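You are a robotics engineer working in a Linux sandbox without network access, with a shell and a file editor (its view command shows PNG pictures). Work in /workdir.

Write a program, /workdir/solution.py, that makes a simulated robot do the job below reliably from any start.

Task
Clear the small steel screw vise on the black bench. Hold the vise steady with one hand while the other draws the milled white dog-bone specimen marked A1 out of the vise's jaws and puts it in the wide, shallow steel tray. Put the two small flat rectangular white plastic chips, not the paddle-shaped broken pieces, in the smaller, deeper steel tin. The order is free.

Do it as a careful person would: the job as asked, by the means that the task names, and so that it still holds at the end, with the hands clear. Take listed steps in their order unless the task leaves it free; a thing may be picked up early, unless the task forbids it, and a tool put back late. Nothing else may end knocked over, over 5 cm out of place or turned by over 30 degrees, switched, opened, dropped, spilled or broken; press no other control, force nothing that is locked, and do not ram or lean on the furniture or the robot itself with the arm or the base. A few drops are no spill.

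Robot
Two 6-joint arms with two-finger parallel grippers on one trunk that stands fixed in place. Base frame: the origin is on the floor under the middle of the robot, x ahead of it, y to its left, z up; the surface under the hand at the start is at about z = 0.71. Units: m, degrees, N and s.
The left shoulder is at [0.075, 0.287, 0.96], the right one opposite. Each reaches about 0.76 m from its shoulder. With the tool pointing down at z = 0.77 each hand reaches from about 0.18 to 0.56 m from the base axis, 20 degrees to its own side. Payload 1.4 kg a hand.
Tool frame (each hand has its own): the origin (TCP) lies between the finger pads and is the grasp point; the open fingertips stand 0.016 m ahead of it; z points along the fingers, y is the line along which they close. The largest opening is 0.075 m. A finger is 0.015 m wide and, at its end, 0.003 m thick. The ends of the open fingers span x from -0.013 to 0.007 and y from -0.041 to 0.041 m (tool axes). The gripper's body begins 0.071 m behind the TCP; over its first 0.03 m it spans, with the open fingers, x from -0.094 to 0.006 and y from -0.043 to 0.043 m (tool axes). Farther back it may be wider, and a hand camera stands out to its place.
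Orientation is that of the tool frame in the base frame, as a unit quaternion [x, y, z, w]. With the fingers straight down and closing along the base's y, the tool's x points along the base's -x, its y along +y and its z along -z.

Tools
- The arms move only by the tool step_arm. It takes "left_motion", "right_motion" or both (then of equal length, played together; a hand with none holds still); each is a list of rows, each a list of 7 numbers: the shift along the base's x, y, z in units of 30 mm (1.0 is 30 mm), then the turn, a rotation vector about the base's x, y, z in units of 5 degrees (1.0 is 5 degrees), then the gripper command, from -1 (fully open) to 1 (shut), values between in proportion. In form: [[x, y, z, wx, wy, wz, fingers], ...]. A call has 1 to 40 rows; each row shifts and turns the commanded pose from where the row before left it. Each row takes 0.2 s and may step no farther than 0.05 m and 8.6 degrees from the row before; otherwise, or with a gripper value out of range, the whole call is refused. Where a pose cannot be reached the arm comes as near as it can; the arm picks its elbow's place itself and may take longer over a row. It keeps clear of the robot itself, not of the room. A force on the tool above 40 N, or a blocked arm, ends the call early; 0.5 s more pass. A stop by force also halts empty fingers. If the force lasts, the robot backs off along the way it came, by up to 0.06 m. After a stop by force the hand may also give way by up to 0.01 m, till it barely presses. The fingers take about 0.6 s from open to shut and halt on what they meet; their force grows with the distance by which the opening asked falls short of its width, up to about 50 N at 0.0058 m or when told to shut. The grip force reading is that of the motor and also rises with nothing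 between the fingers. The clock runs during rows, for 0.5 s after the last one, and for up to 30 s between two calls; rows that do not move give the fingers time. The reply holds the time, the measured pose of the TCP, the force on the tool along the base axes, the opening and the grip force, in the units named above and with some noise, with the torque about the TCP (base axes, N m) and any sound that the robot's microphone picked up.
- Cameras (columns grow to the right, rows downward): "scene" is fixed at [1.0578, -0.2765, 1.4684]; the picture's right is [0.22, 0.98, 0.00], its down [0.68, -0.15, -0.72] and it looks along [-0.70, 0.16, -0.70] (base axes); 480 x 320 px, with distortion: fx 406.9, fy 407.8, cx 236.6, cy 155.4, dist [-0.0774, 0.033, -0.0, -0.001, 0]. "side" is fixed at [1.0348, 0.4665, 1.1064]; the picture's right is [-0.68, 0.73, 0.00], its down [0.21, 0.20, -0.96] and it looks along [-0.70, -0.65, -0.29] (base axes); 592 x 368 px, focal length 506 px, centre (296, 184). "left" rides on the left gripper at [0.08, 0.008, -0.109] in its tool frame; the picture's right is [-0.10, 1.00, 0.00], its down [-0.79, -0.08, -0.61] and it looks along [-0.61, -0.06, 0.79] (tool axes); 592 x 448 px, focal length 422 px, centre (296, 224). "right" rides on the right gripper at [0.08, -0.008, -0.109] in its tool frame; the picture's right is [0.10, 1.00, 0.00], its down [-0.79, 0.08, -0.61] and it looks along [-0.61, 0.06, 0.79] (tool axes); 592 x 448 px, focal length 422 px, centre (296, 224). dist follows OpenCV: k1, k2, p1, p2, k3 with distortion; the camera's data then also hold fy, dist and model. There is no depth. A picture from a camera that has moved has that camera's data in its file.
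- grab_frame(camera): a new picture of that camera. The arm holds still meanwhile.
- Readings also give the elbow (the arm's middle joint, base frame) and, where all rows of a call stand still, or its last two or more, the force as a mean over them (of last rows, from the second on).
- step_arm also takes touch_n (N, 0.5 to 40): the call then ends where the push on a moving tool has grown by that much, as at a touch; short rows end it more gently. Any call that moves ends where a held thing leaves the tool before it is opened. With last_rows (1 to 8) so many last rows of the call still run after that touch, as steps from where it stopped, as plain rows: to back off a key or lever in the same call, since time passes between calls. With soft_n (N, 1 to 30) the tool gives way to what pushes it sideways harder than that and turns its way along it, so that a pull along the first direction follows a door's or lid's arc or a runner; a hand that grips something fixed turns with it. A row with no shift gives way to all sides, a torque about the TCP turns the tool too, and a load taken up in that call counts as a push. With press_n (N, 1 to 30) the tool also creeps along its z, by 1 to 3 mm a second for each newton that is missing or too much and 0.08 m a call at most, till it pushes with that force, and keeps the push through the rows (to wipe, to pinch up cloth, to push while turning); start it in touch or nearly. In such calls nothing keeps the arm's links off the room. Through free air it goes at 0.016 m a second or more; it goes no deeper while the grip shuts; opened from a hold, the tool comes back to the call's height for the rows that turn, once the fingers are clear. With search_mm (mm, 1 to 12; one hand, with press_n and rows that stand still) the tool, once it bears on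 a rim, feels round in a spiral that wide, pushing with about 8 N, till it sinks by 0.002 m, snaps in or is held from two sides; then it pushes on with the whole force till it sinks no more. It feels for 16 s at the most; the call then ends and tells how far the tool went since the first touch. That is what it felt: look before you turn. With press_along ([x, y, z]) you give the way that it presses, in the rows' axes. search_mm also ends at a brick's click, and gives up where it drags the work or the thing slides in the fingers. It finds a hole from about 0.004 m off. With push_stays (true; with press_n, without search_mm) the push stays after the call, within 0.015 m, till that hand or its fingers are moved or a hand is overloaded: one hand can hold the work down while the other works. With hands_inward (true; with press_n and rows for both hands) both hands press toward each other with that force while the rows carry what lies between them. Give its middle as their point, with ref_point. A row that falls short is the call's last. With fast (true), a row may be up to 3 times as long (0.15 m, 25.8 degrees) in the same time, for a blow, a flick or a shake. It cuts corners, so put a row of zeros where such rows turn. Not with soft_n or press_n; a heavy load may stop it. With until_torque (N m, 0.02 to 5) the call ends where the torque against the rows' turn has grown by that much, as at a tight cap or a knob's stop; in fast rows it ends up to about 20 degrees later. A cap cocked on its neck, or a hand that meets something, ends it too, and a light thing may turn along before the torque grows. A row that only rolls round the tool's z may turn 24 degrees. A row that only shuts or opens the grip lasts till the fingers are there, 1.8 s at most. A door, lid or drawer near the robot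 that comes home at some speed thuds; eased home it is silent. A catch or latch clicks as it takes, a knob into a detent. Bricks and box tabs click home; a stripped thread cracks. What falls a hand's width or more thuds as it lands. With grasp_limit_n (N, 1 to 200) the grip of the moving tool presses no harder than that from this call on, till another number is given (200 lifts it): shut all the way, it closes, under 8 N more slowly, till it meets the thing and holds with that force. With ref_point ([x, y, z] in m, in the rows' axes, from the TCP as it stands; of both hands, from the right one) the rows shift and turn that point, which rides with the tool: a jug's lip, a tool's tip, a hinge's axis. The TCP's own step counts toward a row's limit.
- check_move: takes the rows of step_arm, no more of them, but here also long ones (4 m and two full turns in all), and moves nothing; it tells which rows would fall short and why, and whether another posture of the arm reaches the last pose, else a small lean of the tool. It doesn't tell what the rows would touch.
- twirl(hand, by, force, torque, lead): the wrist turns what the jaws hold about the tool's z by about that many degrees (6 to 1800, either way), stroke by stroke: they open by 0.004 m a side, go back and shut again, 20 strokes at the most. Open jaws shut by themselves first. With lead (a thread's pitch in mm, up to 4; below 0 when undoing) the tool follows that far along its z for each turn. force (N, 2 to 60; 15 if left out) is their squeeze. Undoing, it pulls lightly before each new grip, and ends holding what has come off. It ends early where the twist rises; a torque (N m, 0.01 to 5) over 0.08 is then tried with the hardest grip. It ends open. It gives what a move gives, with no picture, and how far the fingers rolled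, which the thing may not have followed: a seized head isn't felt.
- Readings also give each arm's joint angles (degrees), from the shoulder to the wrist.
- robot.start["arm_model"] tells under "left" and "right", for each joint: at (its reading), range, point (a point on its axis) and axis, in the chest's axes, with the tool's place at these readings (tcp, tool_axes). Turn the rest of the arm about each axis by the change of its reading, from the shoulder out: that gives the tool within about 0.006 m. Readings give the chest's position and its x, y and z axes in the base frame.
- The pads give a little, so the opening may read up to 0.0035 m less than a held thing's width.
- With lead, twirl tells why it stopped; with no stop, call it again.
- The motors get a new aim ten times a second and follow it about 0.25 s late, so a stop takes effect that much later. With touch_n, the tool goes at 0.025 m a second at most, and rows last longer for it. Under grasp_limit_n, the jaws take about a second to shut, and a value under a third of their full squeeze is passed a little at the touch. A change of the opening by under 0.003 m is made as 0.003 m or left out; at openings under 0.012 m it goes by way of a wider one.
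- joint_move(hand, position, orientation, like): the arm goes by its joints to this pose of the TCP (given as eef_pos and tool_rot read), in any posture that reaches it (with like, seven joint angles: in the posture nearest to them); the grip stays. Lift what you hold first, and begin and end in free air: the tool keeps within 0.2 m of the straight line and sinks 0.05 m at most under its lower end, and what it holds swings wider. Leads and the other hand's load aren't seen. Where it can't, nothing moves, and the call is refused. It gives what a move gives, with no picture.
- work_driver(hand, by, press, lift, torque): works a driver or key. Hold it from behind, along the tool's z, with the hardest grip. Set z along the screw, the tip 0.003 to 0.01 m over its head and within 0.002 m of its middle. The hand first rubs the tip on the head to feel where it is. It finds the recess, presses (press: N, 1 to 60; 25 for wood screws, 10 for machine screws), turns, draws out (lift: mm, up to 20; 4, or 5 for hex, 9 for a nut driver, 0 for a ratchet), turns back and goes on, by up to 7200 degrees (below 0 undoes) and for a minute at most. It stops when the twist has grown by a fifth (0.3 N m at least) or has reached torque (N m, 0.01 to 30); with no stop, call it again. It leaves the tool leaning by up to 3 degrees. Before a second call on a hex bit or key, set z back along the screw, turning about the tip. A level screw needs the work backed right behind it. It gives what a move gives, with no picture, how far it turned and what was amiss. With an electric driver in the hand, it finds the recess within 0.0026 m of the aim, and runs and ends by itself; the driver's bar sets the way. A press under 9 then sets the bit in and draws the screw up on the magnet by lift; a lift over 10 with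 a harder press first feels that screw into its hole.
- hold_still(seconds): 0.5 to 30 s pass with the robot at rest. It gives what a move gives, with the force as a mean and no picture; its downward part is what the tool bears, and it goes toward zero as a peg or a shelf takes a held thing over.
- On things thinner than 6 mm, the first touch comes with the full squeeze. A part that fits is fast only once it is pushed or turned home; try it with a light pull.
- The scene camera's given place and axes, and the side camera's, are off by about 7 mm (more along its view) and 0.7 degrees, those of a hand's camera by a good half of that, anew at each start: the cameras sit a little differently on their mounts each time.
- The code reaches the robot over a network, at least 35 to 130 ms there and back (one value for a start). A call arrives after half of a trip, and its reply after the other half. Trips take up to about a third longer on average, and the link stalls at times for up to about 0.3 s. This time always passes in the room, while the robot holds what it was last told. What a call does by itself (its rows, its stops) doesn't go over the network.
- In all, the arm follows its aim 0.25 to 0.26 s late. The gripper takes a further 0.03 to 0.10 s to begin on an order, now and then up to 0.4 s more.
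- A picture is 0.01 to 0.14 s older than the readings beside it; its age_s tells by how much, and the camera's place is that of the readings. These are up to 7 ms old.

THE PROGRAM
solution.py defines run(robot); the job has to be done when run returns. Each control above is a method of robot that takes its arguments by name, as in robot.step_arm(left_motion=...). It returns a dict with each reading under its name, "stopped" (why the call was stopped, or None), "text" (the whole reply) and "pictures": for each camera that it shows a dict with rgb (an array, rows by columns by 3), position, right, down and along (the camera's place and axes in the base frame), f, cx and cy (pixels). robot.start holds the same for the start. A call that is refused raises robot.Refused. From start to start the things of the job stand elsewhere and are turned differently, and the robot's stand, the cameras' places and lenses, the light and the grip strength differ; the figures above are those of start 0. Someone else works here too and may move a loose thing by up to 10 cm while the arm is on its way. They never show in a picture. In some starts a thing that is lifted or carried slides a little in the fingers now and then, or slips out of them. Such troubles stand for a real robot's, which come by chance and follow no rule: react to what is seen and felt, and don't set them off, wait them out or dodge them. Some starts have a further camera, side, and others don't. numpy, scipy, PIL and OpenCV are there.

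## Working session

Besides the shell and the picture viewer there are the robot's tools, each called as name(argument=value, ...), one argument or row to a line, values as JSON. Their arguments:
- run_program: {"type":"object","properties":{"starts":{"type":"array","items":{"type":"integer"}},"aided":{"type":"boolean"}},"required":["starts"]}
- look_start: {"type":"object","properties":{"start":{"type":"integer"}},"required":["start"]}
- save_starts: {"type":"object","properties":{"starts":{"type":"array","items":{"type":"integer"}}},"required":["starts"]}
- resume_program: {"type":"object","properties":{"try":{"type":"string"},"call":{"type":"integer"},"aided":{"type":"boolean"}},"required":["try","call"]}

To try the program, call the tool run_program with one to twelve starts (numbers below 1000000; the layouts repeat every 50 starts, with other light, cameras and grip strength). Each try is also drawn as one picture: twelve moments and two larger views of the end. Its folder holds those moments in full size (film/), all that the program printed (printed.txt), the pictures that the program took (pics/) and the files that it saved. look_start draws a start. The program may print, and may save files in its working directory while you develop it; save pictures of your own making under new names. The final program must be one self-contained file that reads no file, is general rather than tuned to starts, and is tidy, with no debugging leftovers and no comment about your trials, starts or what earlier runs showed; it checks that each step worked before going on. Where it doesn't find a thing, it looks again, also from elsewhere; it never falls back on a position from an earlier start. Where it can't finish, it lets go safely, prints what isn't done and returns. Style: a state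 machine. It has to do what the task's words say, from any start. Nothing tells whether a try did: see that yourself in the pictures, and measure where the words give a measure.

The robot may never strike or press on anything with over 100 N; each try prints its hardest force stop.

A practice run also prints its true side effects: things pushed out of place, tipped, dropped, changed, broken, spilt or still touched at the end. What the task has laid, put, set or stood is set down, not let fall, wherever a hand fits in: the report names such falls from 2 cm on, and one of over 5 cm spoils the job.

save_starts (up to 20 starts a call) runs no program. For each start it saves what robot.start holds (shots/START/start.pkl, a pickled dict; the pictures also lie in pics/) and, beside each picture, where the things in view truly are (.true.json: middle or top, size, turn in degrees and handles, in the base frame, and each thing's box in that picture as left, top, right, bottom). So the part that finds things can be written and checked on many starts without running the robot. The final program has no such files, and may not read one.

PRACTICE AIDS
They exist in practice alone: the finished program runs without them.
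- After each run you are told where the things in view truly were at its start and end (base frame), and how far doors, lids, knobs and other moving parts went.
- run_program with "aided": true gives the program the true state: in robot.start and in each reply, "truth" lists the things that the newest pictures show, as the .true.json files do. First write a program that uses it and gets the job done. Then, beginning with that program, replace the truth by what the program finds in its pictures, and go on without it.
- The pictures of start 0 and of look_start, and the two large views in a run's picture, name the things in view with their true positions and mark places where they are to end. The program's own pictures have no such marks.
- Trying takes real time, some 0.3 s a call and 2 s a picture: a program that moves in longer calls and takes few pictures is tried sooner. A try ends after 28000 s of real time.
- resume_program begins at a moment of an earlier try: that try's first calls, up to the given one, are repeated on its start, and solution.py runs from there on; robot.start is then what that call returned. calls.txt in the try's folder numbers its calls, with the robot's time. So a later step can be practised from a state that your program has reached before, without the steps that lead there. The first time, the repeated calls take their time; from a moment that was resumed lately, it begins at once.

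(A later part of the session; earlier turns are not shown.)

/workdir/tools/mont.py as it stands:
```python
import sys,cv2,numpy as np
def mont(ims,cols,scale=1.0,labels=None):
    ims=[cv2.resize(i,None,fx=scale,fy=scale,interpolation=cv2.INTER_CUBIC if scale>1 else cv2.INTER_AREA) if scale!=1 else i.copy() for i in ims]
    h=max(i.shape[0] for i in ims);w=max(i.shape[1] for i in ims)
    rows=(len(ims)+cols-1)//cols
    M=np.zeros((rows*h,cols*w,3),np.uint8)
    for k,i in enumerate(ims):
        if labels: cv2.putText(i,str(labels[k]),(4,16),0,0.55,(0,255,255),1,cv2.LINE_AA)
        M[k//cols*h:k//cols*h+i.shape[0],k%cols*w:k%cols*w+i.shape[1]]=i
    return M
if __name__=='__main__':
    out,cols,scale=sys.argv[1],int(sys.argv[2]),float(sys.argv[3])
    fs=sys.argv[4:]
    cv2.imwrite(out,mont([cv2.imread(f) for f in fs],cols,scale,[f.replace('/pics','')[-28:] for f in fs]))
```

run_program(
  starts=[9,27],
  aided=true,
)

```text
start 9: the program ran to its end; ended at 57 s after 55 calls; force stops 0; side effects: none; picture: runs/006_start9/film.png
truly, at the start (base frame, m): lower grip middle [0.557, -0.003, 0.732], turned -90.0 degrees; dog-bone specimen middle [0.644, -0.001, 0.721], turned -94.0 degrees; steel sample tray middle [0.482, -0.257, 0.727], turned -45.0 degrees; plastic offcut middle [0.482, 0.081, 0.712], turned 87.0 degrees; scrap tin middle [0.573, 0.289, 0.735], turned 55.0 degrees; plastic offcut middle [0.46, 0.167, 0.712], turned 138.0 degrees; lower grip clamp screw middle [0.579, 0.077, 0.74], turned to 480.0 degrees (shut 0.0, open 1320.0); lower grip jaw middle [0.58, 0.012, 0.739], slid to 0.002 (shut 0.0, open 0.006); green buffer plunger middle [0.68, 0.137, 0.764], slid to -0.0 (shut 0.0, open 0.019); first strip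 end middle [0.67, -0.046, 0.711], turned to 0.0 degrees (shut 0.0, open 90.0); spring buffer middle [0.68, 0.137, 0.73], turned -68.0 degrees; spent specimen piece middle [0.665, 0.075, 0.711], turned -180.0 degrees; aluminium strip middle [0.67, 0.004, 0.711], turned -90.0 degrees; medium lab beaker middle [0.71, -0.14, 0.757], turned -80.0 degrees; red buffer plunger middle [0.688, 0.25, 0.764], slid to -0.0 (shut 0.0, open 0.019); blue buffer plunger middle [0.708, 0.197, 0.764], slid to -0.0 (shut 0.0, open 0.019)
truly, at the end (base frame, m): lower grip middle [0.557, -0.003, 0.732], turned -90.0 degrees; dog-bone specimen middle [0.644, -0.001, 0.721], turned -94.0 degrees; steel sample tray middle [0.482, -0.257, 0.727], turned -45.0 degrees; plastic offcut middle [0.482, 0.081, 0.712], turned 87.0 degrees; scrap tin middle [0.573, 0.289, 0.735], turned 55.0 degrees; plastic offcut middle [0.46, 0.167, 0.712], turned 138.0 degrees; lower grip jaw middle [0.58, 0.012, 0.739], slid to 0.002 (shut 0.0, open 0.006); lower grip clamp screw middle [0.579, 0.077, 0.74], turned to 480.0 degrees (shut 0.0, open 1320.0); aluminium strip middle [0.67, 0.004, 0.711], turned -90.0 degrees; first strip end middle [0.67, -0.046, 0.711], turned to 0.0 degrees (shut 0.0, open 90.0); spent specimen piece middle [0.665, 0.075, 0.711], turned -180.0 degrees; specimen half middle [0.694, -0.004, 0.722], turned -94.0 degrees; aluminium strip middle [0.701, 0.019, 0.711], turned -90.0 degrees; second strip end middle [0.701, -0.031, 0.711], turned to 0.0 degrees (shut 0.0, open 90.0); spent specimen piece middle [0.7, 0.085, 0.711], turned 5.0 degrees; spring buffer middle [0.68, 0.137, 0.73], turned -68.0 degrees
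truly, parts that move: lower grip clamp screw turns from 0 (shut) to 1320 (open) degrees: 480 at the start, 480 to 480 on the way, 480 at the end; lower grip jaw slides from 0 (shut) to 6 (open) mm: 2 at the start, 2 to 2 on the way, 2 at the end; green buffer plunger slides from 0 (shut) to 19 (open) mm: -0 at the start, -0 to -0 on the way, -0 at the end; first strip end turns from 0 (shut) to 90 (open) degrees: 0 at the start, 0 to 0 on the way, 0 at the end; red buffer plunger slides from 0 (shut) to 19 (open) mm: -0 at the start, -0 to -0 on the way, -0 at the end; blue buffer plunger slides from 0 (shut) to 19 (open) mm: -0 at the start, -0 to -0 on the way, -0 at the end; second strip end turns from 0 (shut) to 90 (open) degrees: 0 at the start, 0 to 0 on the way, 0 at the end
] at [0.4473, 0.0001, 0.7975] [-3.2, 2.9, 0.1] None 34.1
(0, -3, 0) 1 {} moved [ 1.2 -3.   3.6] at [0.4485, -0.0029, 0.8011] [-4.0, 3.6, 1.3] None 34.9
(0, 0, -40) 4 {} moved [  2.9  -2.9 -33.7] at [0.4514, -0.0058, 0.7674] [0.8, 0.3, 2.1] None 36.2
(0, 0, -10) 2 {} moved [ -0.7   0.2 -11.6] at [0.4507, -0.0056, 0.7558] [-1.5, 0.7, 1.9] None 37.2
(0, 0, -5) 1 {} moved [ 0.7 -1.2 -3.6] at [0.4514, -0.0068, 0.7522] [-5.0, 4.5, 3.6] None 37.9
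(0, 0, -5) 1 {} moved [ 0.3  0.8 -7.4] at [0.4517, -0.006, 0.7448] [-1.9, 0.2, 1.5] None 38.6
(0, 0, -5) 1 {} moved [-0.8  0.5 -4.3] at [0.4509, -0.0055, 0.7405] [-3.6, 3.6, 0.9] None 39.4
(0, 0, -5) 1 {} moved [ 0.1 -0.6 -5.1] at [0.451, -0.0061, 0.7354] [-1.4, 1.6, 1.2] None 40.1
(0, 0, -5) 1 {} moved [-0.5  0.1 -4.9] at [0.4505, -0.006, 0.7305] [4.0, -2.2, 0.8] None 41.0
(0, 0, -5) 1 {} moved [ 0.3 -0.2 -1.6] at [0.4508, -0.0062, 0.7289] [-1.7, 0.8, 4.1] None 41.7
(0, 0, -5) 1 {} moved [-0.2  0.  -0.5] at [0.4506, -0.0062, 0.7284] [-7.0, 5.2, 6.5] None 42.5
(0, 0, -5) 1 {} moved [ 0.  -0.2 -0.1] at [0.4506, -0.0064, 0.7283] [-4.9, 3.6, 6.4] None 43.2
(0, 0, 30) 3 {} moved [-3.7  3.6  1.8] at [0.4469, -0.0028, 0.7301] [5.1, -4.0, -2.1] None 44.4
(0, 0, -50) 10 {'touch_n': 4} moved [ 1.5 -0.9  0.5] at [0.4484, -0.0037, 0.7306] [7.2, -5.6, -0.4] stopped in row 2 (left hand): the force on the tool changed by as much as was asked; the commanded pose now lies on the row's line, as far along as the tool got 45.3
(0, 0, 0) 1 {} moved [ 0.1  0.1 -0.4] at [0.4485, -0.0036, 0.7302] [-4.3, 3.1, 1.3] None 46.0
(0, 0, 30) 3 {} moved [-3.   2.  20.1] at [0.4455, -0.0016, 0.7503] [-0.6, 1.1, -2.2] None 47.2
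(0, 0, -50) 10 {'touch_n': 8} moved [  4.8  -4.3 -20.7] at [0.4503, -0.0059, 0.7296] [0.4, -0.6, 0.4] stopped in row 9 (left hand): the force on the tool changed by as much as was asked; the commanded pose now lies on the row's line, as far along as the tool got 49.6
(0, 0, 0) 1 {} moved [0.  0.1 0. ] at [0.4503, -0.0058, 0.7296] [-0.6, -0.8, -0.3] None 50.4
(0, 0, 30) 3 {} moved [-4.7  3.2 19.9] at [0.4456, -0.0026, 0.7495] [0.6, 0.3, -1.6] None 51.5
(0, 0, -22) 3 {} moved [ 6.1 -4.8 -4. ] at [0.4517, -0.0074, 0.7455] [-4.0, 3.6, 2.0] None 52.7
(0, 0, 0) 8 {'press_n': 3} moved [  0.    0.4 -16.9] at [0.4517, -0.007, 0.7286] [-4.9, 3.7, 4.5] None 54.8
(0, 0, 0) 1 {} moved [0. 0. 0.] at [0.4517, -0.007, 0.7286] [-4.6, 2.9, 5.3] None 55.6
(0, 0, 30) 3 {} moved [-4.   3.4  3.2] at [0.4477, -0.0036, 0.7318] [0.0, 0.9, -2.0] None 56.7

start 27: the program ran to its end; ended at 56 s after 55 calls; force stops 0; side effects: none; picture: runs/006_start27/film.png
truly, at the start (base frame, m): lower grip middle [0.557, -0.003, 0.732], turned -90.0 degrees; dog-bone specimen middle [0.644, -0.001, 0.721], turned -94.0 degrees; steel sample tray middle [0.528, -0.325, 0.727], turned -93.0 degrees; plastic offcut middle [0.45, 0.109, 0.712], turned 140.0 degrees; scrap tin middle [0.504, 0.181, 0.735], turned -175.0 degrees; plastic offcut middle [0.548, 0.102, 0.712], turned 154.0 degrees; lower grip clamp screw middle [0.579, 0.077, 0.74], turned to 480.0 degrees (shut 0.0, open 1320.0); lower grip jaw middle [0.58, 0.012, 0.739], slid to 0.002 (shut 0.0, open 0.006); green buffer plunger middle [0.68, 0.137, 0.764], slid to -0.0 (shut 0.0, open 0.019); spent specimen piece middle [0.665, 0.075, 0.711], turned 180.0 degrees; spring buffer middle [0.68, 0.137, 0.73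], turned -68.0 degrees; first strip end middle [0.67, -0.046, 0.711], turned to 0.0 degrees (shut 0.0, open 90.0); red buffer plunger middle [0.688, 0.25, 0.764], slid to -0.0 (shut 0.0, open 0.019); aluminium strip middle [0.67, 0.004, 0.711], turned -90.0 degrees; blue buffer plunger middle [0.708, 0.197, 0.764], slid to -0.0 (shut 0.0, open 0.019)
truly, at the end (base frame, m): lower grip middle [0.557, -0.003, 0.732], turned -90.0 degrees; dog-bone specimen middle [0.644, -0.001, 0.721], turned -94.0 degrees; steel sample tray middle [0.528, -0.325, 0.727], turned -93.0 degrees; plastic offcut middle [0.45, 0.109, 0.712], turned 140.0 degrees; scrap tin middle [0.504, 0.181, 0.735], turned -175.0 degrees; plastic offcut middle [0.548, 0.102, 0.712], turned 154.0 degrees; lower grip jaw middle [0.58, 0.012, 0.739], slid to 0.002 (shut 0.0, open 0.006); lower grip clamp screw middle [0.579, 0.077, 0.74], turned to 480.0 degrees (shut 0.0, open 1320.0); aluminium strip middle [0.67, 0.004, 0.711], turned -90.0 degrees; first strip end middle [0.67, -0.046, 0.711], turned to 0.0 degrees (shut 0.0, open 90.0); spent specimen piece middle [0.665, 0.075, 0.711], turned 180.0 degrees; specimen half middle [0.694, -0.005, 0.722], turned -94.0 degrees; second strip end middle [0.701, -0.031, 0.711], turned to 0.0 degrees (shut 0.0, open 90.0); aluminium strip middle [0.701, 0.019, 0.711], turned -90.0 degrees; spent specimen piece middle [0.7, 0.085, 0.711], turned 5.0 degrees; green buffer plunger middle [0.68, 0.137, 0.764], slid to -0.0 (shut 0.0, open 0.019)
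truly, parts that move: lower grip clamp screw turns from 0 (shut) to 1320 (open) degrees: 480 at the start, 480 to 480 on the way, 480 at the end; lower grip jaw slides from 0 (shut) to 6 (open) mm: 2 at the start, 2 to 2 on the way, 2 at the end; green buffer plunger slides from 0 (shut) to 19 (open) mm: -0 at the start, -0 to -0 on the way, -0 at the end; first strip end turns from 0 (shut) to 90 (open) degrees: 0 at the start, 0 to 0 on the way, 0 at the end; red buffer plunger slides from 0 (shut) to 19 (open) mm: -0 at the start, -0 to -0 on the way, -0 at the end; blue buffer plunger slides from 0 (shut) to 19 (open) mm: -0 at the start, -0 to -0 on the way, -0 at the end; second strip end turns from 0 (shut) to 90 (open) degrees: 0 at the start, 0 to 0 on the way, 0 at the end
4491, -0.0008, 0.7961] [-2.0, 1.6, -1.4] None 34.4
(0, -3, 0) 1 {} moved [ 0.5 -4.2  4. ] at [0.4496, -0.005, 0.8001] [-3.7, 3.7, -0.4] None 35.2
(0, 0, -40) 4 {} moved [  2.5  -1.8 -33.2] at [0.4521, -0.0068, 0.7669] [3.1, -1.4, 0.3] None 36.5
(0, 0, -10) 2 {} moved [ 0.5 -0.9 -9.9] at [0.4526, -0.0077, 0.757] [-1.0, -0.7, 1.6] None 37.5
(0, 0, -5) 1 {} moved [-0.2  0.3 -4.1] at [0.4524, -0.0074, 0.7529] [-1.7, 1.5, 2.2] None 38.2
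(0, 0, -5) 1 {} moved [-0.1  0.  -4.4] at [0.4523, -0.0074, 0.7485] [0.0, -0.9, 1.3] None 39.0
(0, 0, -5) 1 {} moved [-0.7  0.2 -6.5] at [0.4516, -0.0072, 0.742] [-0.3, -0.1, 1.7] None 39.8
(0, 0, -5) 1 {} moved [ 0.2  0.2 -4.9] at [0.4518, -0.007, 0.7371] [-1.3, 1.2, 2.6] None 40.5
(0, 0, -5) 1 {} moved [ 0.4 -0.5 -4.5] at [0.4522, -0.0075, 0.7326] [0.8, 0.1, 1.4] None 41.3
(0, 0, -5) 1 {} moved [-0.1  0.  -6.3] at [0.4521, -0.0075, 0.7263] [-3.2, 3.4, 1.6] None 42.0
(0, 0, -5) 1 {} moved [-0.1  0.1 -0.6] at [0.452, -0.0074, 0.7257] [-1.7, 2.7, 3.5] None 42.8
(0, 0, -5) 1 {} moved [ 0.  -0.1 -0.1] at [0.452, -0.0075, 0.7256] [-4.2, 3.6, 4.6] None 43.5
(0, 0, 30) 3 {} moved [-5.   4.3  3.7] at [0.447, -0.0032, 0.7293] [2.0, -2.6, -2.6] None 44.7
(0, 0, -50) 10 {'touch_n': 4} moved [ 0.4 -0.4 -0.7] at [0.4474, -0.0036, 0.7286] [0.2, -0.3, -0.7] stopped in row 2 (left hand): the force on the tool changed by as much as was asked; the commanded pose now lies on the row's line, as far along as the tool got 45.7
(0, 0, 0) 1 {} moved [-0.2  0.   0. ] at [0.4472, -0.0036, 0.7286] [1.3, -1.8, -0.1] None 46.5
(0, 0, 30) 3 {} moved [-3.6  2.5 19.9] at [0.4436, -0.0011, 0.7485] [5.9, -4.0, -4.2] None 47.6
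(0, 0, -50) 10 {'touch_n': 8} moved [ 4.1 -2.8 -2.8] at [0.4477, -0.0039, 0.7457] [-0.7, 0.9, 0.2] stopped in row 6 (left hand): the force on the tool changed by as much as was asked; the commanded pose now lies on the row's line, as far along as the tool got 49.3
(0, 0, 0) 1 {} moved [-0.6  0.  -0.3] at [0.4471, -0.0039, 0.7454] [3.9, -1.9, -0.6] None 50.1
(0, 0, 30) 3 {} moved [-3.8  3.8 21.8] at [0.4433, -0.0001, 0.7672] [-1.2, 2.0, -2.1] None 51.2
(0, 0, -22) 3 {} moved [ 6.5 -5.5 -2.5] at [0.4498, -0.0056, 0.7647] [-0.8, 0.4, 2.4] None 52.4
(0, 0, 0) 8 {'press_n': 3} moved [ -0.7   1.  -28.1] at [0.4491, -0.0046, 0.7366] [0.5, -0.4, -0.1] None 54.5
(0, 0, 0) 1 {} moved [-0.2 -0.2 -0.2] at [0.4489, -0.0048, 0.7364] [-4.0, 2.8, 1.0] None 55.3
(0, 0, 30) 3 {} moved [-3.1  2.8 16.2] at [0.4458, -0.002, 0.7526] [3.1, -3.3, -1.9] None 56.4
```

```bash
cd /workdir; cut -c1-130 runs/006_start9/printed.txt | sed -n 5,31p; python3 tools/mont.py v/a.png 4 0.8 $(ls runs/006_start9/pics/*.png runs/006_start27/pics/*.png | grep -v 000_)
```

```text
left [0.35 0.2  0.88] err [0.0029 0.0029 0.0045] [-0.1  0.3  0.7] None [-3.3, 0.8, -1.2] [18.7, 12.1, 0.0, 112.5, 45.9, 87.9, -10.
left [0.45 0.   0.8 ] err [ 0.0024 -0.0025  0.004 ] [-0.9 -0.5 -0.8] None [-5.8, 5.5, 0.6] [37.3, 58.7, 0.0, 56.2, 54.2, 90.7, 6.4
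(0, 0, 0) 1 {} moved [0. 0. 0.] at [0.4524, -0.0025, 0.804] [-6.0, 5.4, -0.2] None 17.4
(0, 0, 3) 1 {} moved [-0.5  0.4  0.3] at [0.4519, -0.0021, 0.8043] [-3.5, 2.6, 0.1] None 18.2
(0, 0, 3) 1 {} moved [-1.6  1.3  0.5] at [0.4503, -0.0008, 0.8048] [-2.3, 1.9, -0.5] None 18.9
(0, 0, 3) 1 {} moved [-0.4  0.5  0.1] at [0.4499, -0.0003, 0.8049] [-0.6, 1.7, -1.5] None 19.7
(0, 0, 3) 1 {} moved [0.2 0.2 2.2] at [0.4501, -0.0001, 0.8071] [-2.6, 2.1, -1.3] None 20.4
(0, 0, 3) 1 {} moved [-0.1 -0.1  2.1] at [0.45, -0.0002, 0.8092] [-1.8, 1.5, -2.0] None 21.2
(0, 0, -3) 1 {} moved [ 2.  -1.3  2.2] at [0.452, -0.0015, 0.8114] [3.7, -2.4, -0.7] None 21.9
(0, 0, -3) 1 {} moved [ 0.5 -1.2 -0.2] at [0.4525, -0.0027, 0.8112] [5.8, -3.8, 0.7] None 22.7
(0, 0, -3) 1 {} moved [ 0.3  0.  -2.3] at [0.4528, -0.0027, 0.8089] [1.7, -2.1, 1.7] None 23.4
(0, 0, -3) 1 {} moved [-0.6  0.6 -3.4] at [0.4522, -0.0021, 0.8055] [2.2, -0.7, 0.5] None 24.2
(0, 0, -3) 1 {} moved [ 0.3 -0.8 -2. ] at [0.4525, -0.0029, 0.8035] [1.6, -1.0, 1.3] None 24.9
(0, 0, 0) 1 {} moved [0.  0.  0.1] at [0.4525, -0.0029, 0.8036] [1.9, -0.6, 1.2] None 25.7
(3, 0, 0) 1 {} moved [ 0.5  0.2 -0.9] at [0.453, -0.0027, 0.8027] [-5.5, 4.1, -0.5] None 26.4
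(3, 0, 0) 1 {} moved [ 3.6 -0.9  0.1] at [0.4566, -0.0036, 0.8028] [-6.7, 4.6, -0.1] None 27.2
(3, 0, 0) 1 {} moved [ 2.1 -0.7  0.1] at [0.4587, -0.0043, 0.8029] [-6.3, 3.7, 0.7] None 27.9
(-3, 0, 0) 1 {} moved [-0.6 -0.4 -0.4] at [0.4581, -0.0047, 0.8025] [5.1, -4.2, 1.0] None 28.7
(-3, 0, 0) 1 {} moved [-5.4  3.5 -7.8] at [0.4527, -0.0012, 0.7947] [3.9, -3.0, -0.5] None 29.4
(-3, 0, 0) 1 {} moved [-3.4  1.1 -3.4] at [0.4493, -0.0001, 0.7913] [6.6, -3.5, -1.2] None 30.2
(-3, 0, 0) 1 {} moved [-3.2  1.1  0.2] at [0.4461, 0.001, 0.7915] [0.5, 0.1, -0.8] None 31.1
(0, 3, 0) 1 {} moved [-0.5  1.1  0.3] at [0.4456, 0.0021, 0.7918] [6.6, -5.1, -1.9] None 31.9
(0, 3, 0) 1 {} moved [-0.8  2.9  0.8] at [0.4448, 0.005, 0.7926] [8.4, -7.2, -1.5] None 32.6
(0, -3, 0) 1 {} moved [-1.3 -1.3 -0.3] at [0.4435, 0.0037, 0.7923] [2.4, -1.3, -0.7] None 33.4
(0, -3, 0) 1 {} moved [ 3.8 -3.6  5.2] at [0.4473, 0.0001, 0.7975] [-3.2, 2.9, 0.1] None 34.1
(0, -3, 0) 1 {} moved [ 1.2 -3.   3.6] at [0.4485, -0.0029, 0.8011] [-4.0, 3.6, 1.3] None 34.9
(0, 0, -40) 4 {} moved [  2.9  -2.9 -33.7] at [0.4514, -0.0058, 0.7674] [0.8, 0.3, 2.1] None 36.2
```

View /workdir/v/a.png

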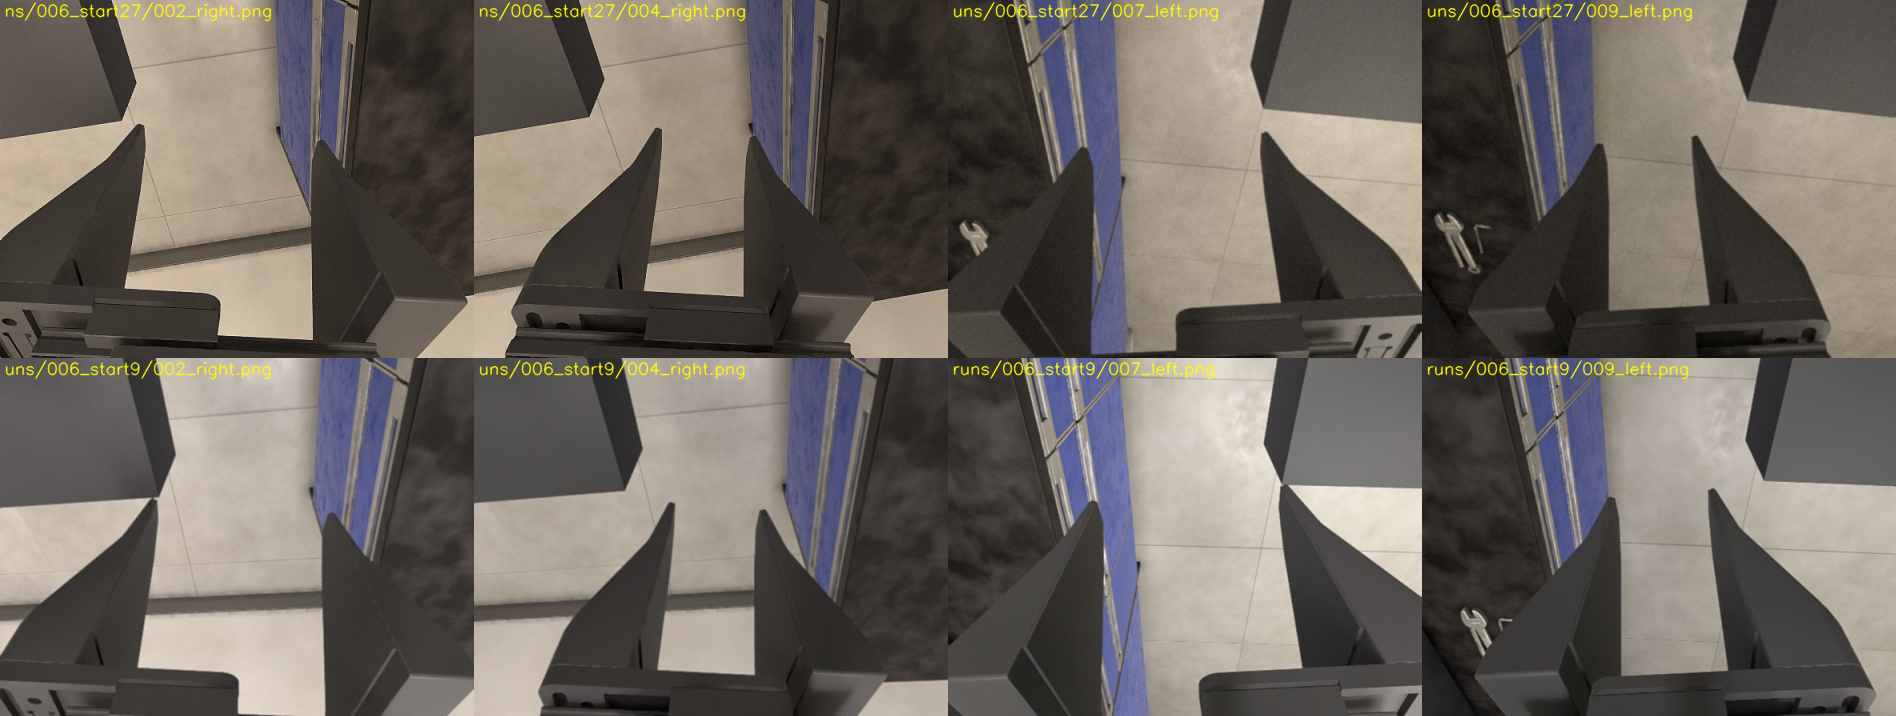

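```bash
cd /workdir && ls && ls tools runs shots | head -100 && wc -l tools/*.py solution.py
```

```text
pics
runs
shots
solution.py
start0
tools
v
runs:
003_start5
004_start0
005_start23
006_start27
006_start9

shots:
0
1
10
11
12
13
14
15
16
17
18
19
2
20
21
22
23
24
25
26
27
28
29
3
4
5
6
7
8
9

tools:
cal.py
edge.py
geo.py
kin.py
mont.py
tr.py
xlib.py
zoom.py
   77 tools/cal.py
   56 tools/edge.py
   10 tools/geo.py
   42 tools/kin.py
   14 tools/mont.py
    9 tools/tr.py
   24 tools/xlib.py
   12 tools/zoom.py
   45 solution.py
  289 total
```

```bash
cd /workdir && cat tools/kin.py tools/xlib.py tools/tr.py tools/geo.py tools/mont.py
```

```text
import numpy as np
from scipy.spatial.transform import Rotation as Rot
SIDE={'left':1,'right':-1}
FORE=np.hypot(.245,.06);FA=np.arctan2(.06,.245)
R0=np.array([[0,0,1.],[0,1,0],[-1,0,0]])
def ik(h,p,R):
    """returns q (deg; 6), stretch (m beyond full reach, negative=spare), points"""
    s=SIDE[h];p=np.atleast_2d(p);R=R.reshape(-1,3,3)
    W=p-R@np.array([.044,0,.1663])
    d=W-[.06,.3*s,.96];psi=np.arctan2(d[:,1],d[:,0]);r=np.hypot(d[:,0],d[:,1])
    e=np.c_[np.cos(psi),np.sin(psi),0*psi];n=np.c_[-np.sin(psi),np.cos(psi),0*psi]
    z=R[:,:,2];eta=np.arcsin(np.clip((z*n).sum(1),-1,1));a4=np.arctan2(-z[:,2],(z*e).sum(1))
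    link=e*np.cos(a4)[:,None]-np.outer(np.sin(a4),[0,0,1]);up=np.cross(link,n)
    rho=np.arctan2((R[:,:,1]*up).sum(1),-(R[:,:,0]*up).sum(1))
    u=r-.02-.074*np.cos(a4);v=d[:,2]+.074*np.sin(a4);D=np.hypot(u,v)
    A=np.arccos(np.clip((.264**2+D*D-FORE**2)/(2*.264*D),-1,1));B=np.arccos(np.clip((.264**2+FORE**2-D*D)/(2*.264*FORE),-1,1))
    q1=np.arctan2(u,v)-A;q3=np.pi-B+FA;q4=a4-(q1+q3-np.pi/2)
    q=np.degrees(np.c_[-s*psi,q1,q3,q4,np.pi/2+s*eta,-s*rho])
    S=np.array([.06,.3*s,.96])+.02*e
    E=S+.264*(e*np.sin(q1)[:,None]+np.outer(np.cos(q1),[0,0,1]))
    return q,D-.264-FORE,dict(W=W,P=W-.074*link,E=E,up=up,S=S,n=n)
def handsph(h,w):
    L=[]
    for s in(1,-1):
        for z,r,xs in[(.014,.002,(.003,-.003)),(.007,.003,(.003,-.004,-.011)),(-.002,.0045,(.002,-.009,-.019)),(-.014,.0065,(0,-.015,-.029)),(-.028,.009,(-.002,-.022,-.042)),(-.046,.012,(-.005,-.03,-.052)),(-.054,.012,(-.08,))]:
            L+=[(x,s*(w/2+r),z,r) for x in xs]
    L+=[(x,y,-.068,.014) for x in(-.008,-.032,-.056,-.08) for y in(-.029,0,.029)]
    L+=[(-.082,0,-.095,.017)]+[(-.044,0,z,.031) for z in(-.095,-.12,-.145,-.17,-.19)]
    L+=[(x,0,-.118,.007) for x in(0,.02,.04,.06)]+[(.087,.008*SIDE[h],-.118,.018)]
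    return np.array(L)
def spheres(h,p,R,w):
    q,st,K=ik(h,p,R);H=handsph(h,w)
    C=np.einsum('nij,kj->nki',R.reshape(-1,3,3),H[:,:3])+np.atleast_2d(p)[:,None]
    ex=[K['W']+.062*K['up'],K['P']+.05*K['up']+(K['W']-K['P'])*.4,K['P']]+[K['P']*(1-t)+K['E']*t for t in(.2,.4,.6,.8,1)]
    return q,st,np.concatenate([C,np.stack(ex,1)],1),np.r_[H[:,3],.036,.035,.045,.04,.04,.04,.04,.045]
def orient(yaw,tilt,lean):
    return Rot.from_euler('ZYX',np.c_[yaw,-np.asarray(tilt),lean],degrees=True).as_matrix()@np.diag([-1.,1,-1])
def boxd(C,r,B):
    d=np.abs(C[:,:,None,:]-B[:,:3])-B[:,3:]
    return (np.linalg.norm(np.maximum(d,0),axis=-1)+np.minimum(d.max(-1),0)-r[:,None])
def box(x0,x1,y0,y1,z0,z1): return [(x0+x1)/2e3,(y0+y1)/2e3,(z0+z1)/2e3,(x1-x0)/2e3,(y1-y0)/2e3,(z1-z0)/2e3]
VISE=np.array([box(-8,37,-55,55,0,14),box(-7,37,-18,24,14,45),box(8,37,46,54,14,45),box(-37,-7,-11,15,17,43),box(11,33,-42,-20,14,45),box(18,26,24,64,26,34),box(16,28,64,72,24,36),box(10,34,72,88,18,42)])
import numpy as np, pickle, time
from scipy.spatial.transform import Rotation as Rot
def tool(yaw=0,tilt=0,az=0):
    R0=np.diag([-1.,1,-1])
    a=np.radians(az)
    return Rot.from_rotvec(np.radians(tilt)*np.array([np.sin(a),-np.cos(a),0])).as_matrix()@Rot.from_euler('z',yaw,degrees=True).as_matrix()@R0
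class X:
    def __init__(s,robot): s.robot=robot;s.last=robot.start;s.log=[];s.g={'left':-1,'right':-1}
    def pose(s,h):
        r=s.last;return np.array(r[h+'_eef_pos']),Rot.from_quat(r[h+'_tool_rot']).as_matrix()
    def rows(s,h,p,R,g,n=None):
        p0,R0=s.pose(h);d=np.array(p)-p0;w=Rot.from_matrix(R@R0.T).as_rotvec(degrees=True)
        n=n or int(max(np.linalg.norm(d)/0.03,np.linalg.norm(w)/7))+1
        return [list(d/n/0.03)+list(w/n/5)+[g]]*n
    def go(s,h,p,R,g=None,n=None,**k):
        if g is not None: s.g[h]=g
        g=s.g[h]
        r=s.robot.step_arm(**{h+'_motion':s.rows(h,p,R,g,n)+[[0]*6+[g]]},**k);s.last=r
        p1,R1=s.pose(h)
        print(h,np.round(p,3),'err',np.round(p1-p,4),np.round(Rot.from_matrix(R1@R.T).as_rotvec(degrees=True),1),r['stopped'],r[h+'_contact_force'],r[h+'_joint angles'],r[h+'_grip_width'],r['clock'])
        return r
    def grab(s,c):
        r=s.robot.grab_frame(camera=c);s.log.append((dict(s.last,pictures=None),c,r['pictures'][c],r.get('truth')));return r
    def save(s): pickle.dump(s.log,open('log.pkl','wb'))
import json,glob,pickle
def truth(s):
    T={}
    for f in sorted(glob.glob(f'/workdir/shots/{s}/pics/*.true.json')):
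        for t in json.load(open(f))['things']:
            key=(t['name'],tuple(t['centre']))
            T[key]=t
    return list(T.values())
def start(s): return pickle.load(open(f'/workdir/shots/{s}/start.pkl','rb'))
import numpy as np,cv2
from scipy.spatial.transform import Rotation as Rot
def proj(p,P):
    P=np.atleast_2d(P)-p['position']
    x=P@p['right'];y=P@p['down'];z=P@p['along']
    x=x/z;y=y/z
    if 'dist' in p:
        k1,k2,p1,p2,k3=p['dist'];r2=x*x+y*y;d=1+k1*r2+k2*r2**2+k3*r2**3
        x,y=x*d+2*p1*x*y+p2*(r2+2*x*x),y*d+p1*(r2+2*y*y)+2*p2*x*y
    return np.c_[p['cx']+p['f']*x,p['cy']+p.get('fy',p['f'])*y]
import sys,cv2,numpy as np
def mont(ims,cols,scale=1.0,labels=None):
    ims=[cv2.resize(i,None,fx=scale,fy=scale,interpolation=cv2.INTER_CUBIC if scale>1 else cv2.INTER_AREA) if scale!=1 else i.copy() for i in ims]
    h=max(i.shape[0] for i in ims);w=max(i.shape[1] for i in ims)
    rows=(len(ims)+cols-1)//cols
    M=np.zeros((rows*h,cols*w,3),np.uint8)
    for k,i in enumerate(ims):
        if labels: cv2.putText(i,str(labels[k]),(4,16),0,0.55,(0,255,255),1,cv2.LINE_AA)
        M[k//cols*h:k//cols*h+i.shape[0],k%cols*w:k%cols*w+i.shape[1]]=i
    return M
if __name__=='__main__':
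    out,cols,scale=sys.argv[1],int(sys.argv[2]),float(sys.argv[3])
    fs=sys.argv[4:]
    cv2.imwrite(out,mont([cv2.imread(f) for f in fs],cols,scale,[f.replace('/pics','')[-28:] for f in fs]))
```

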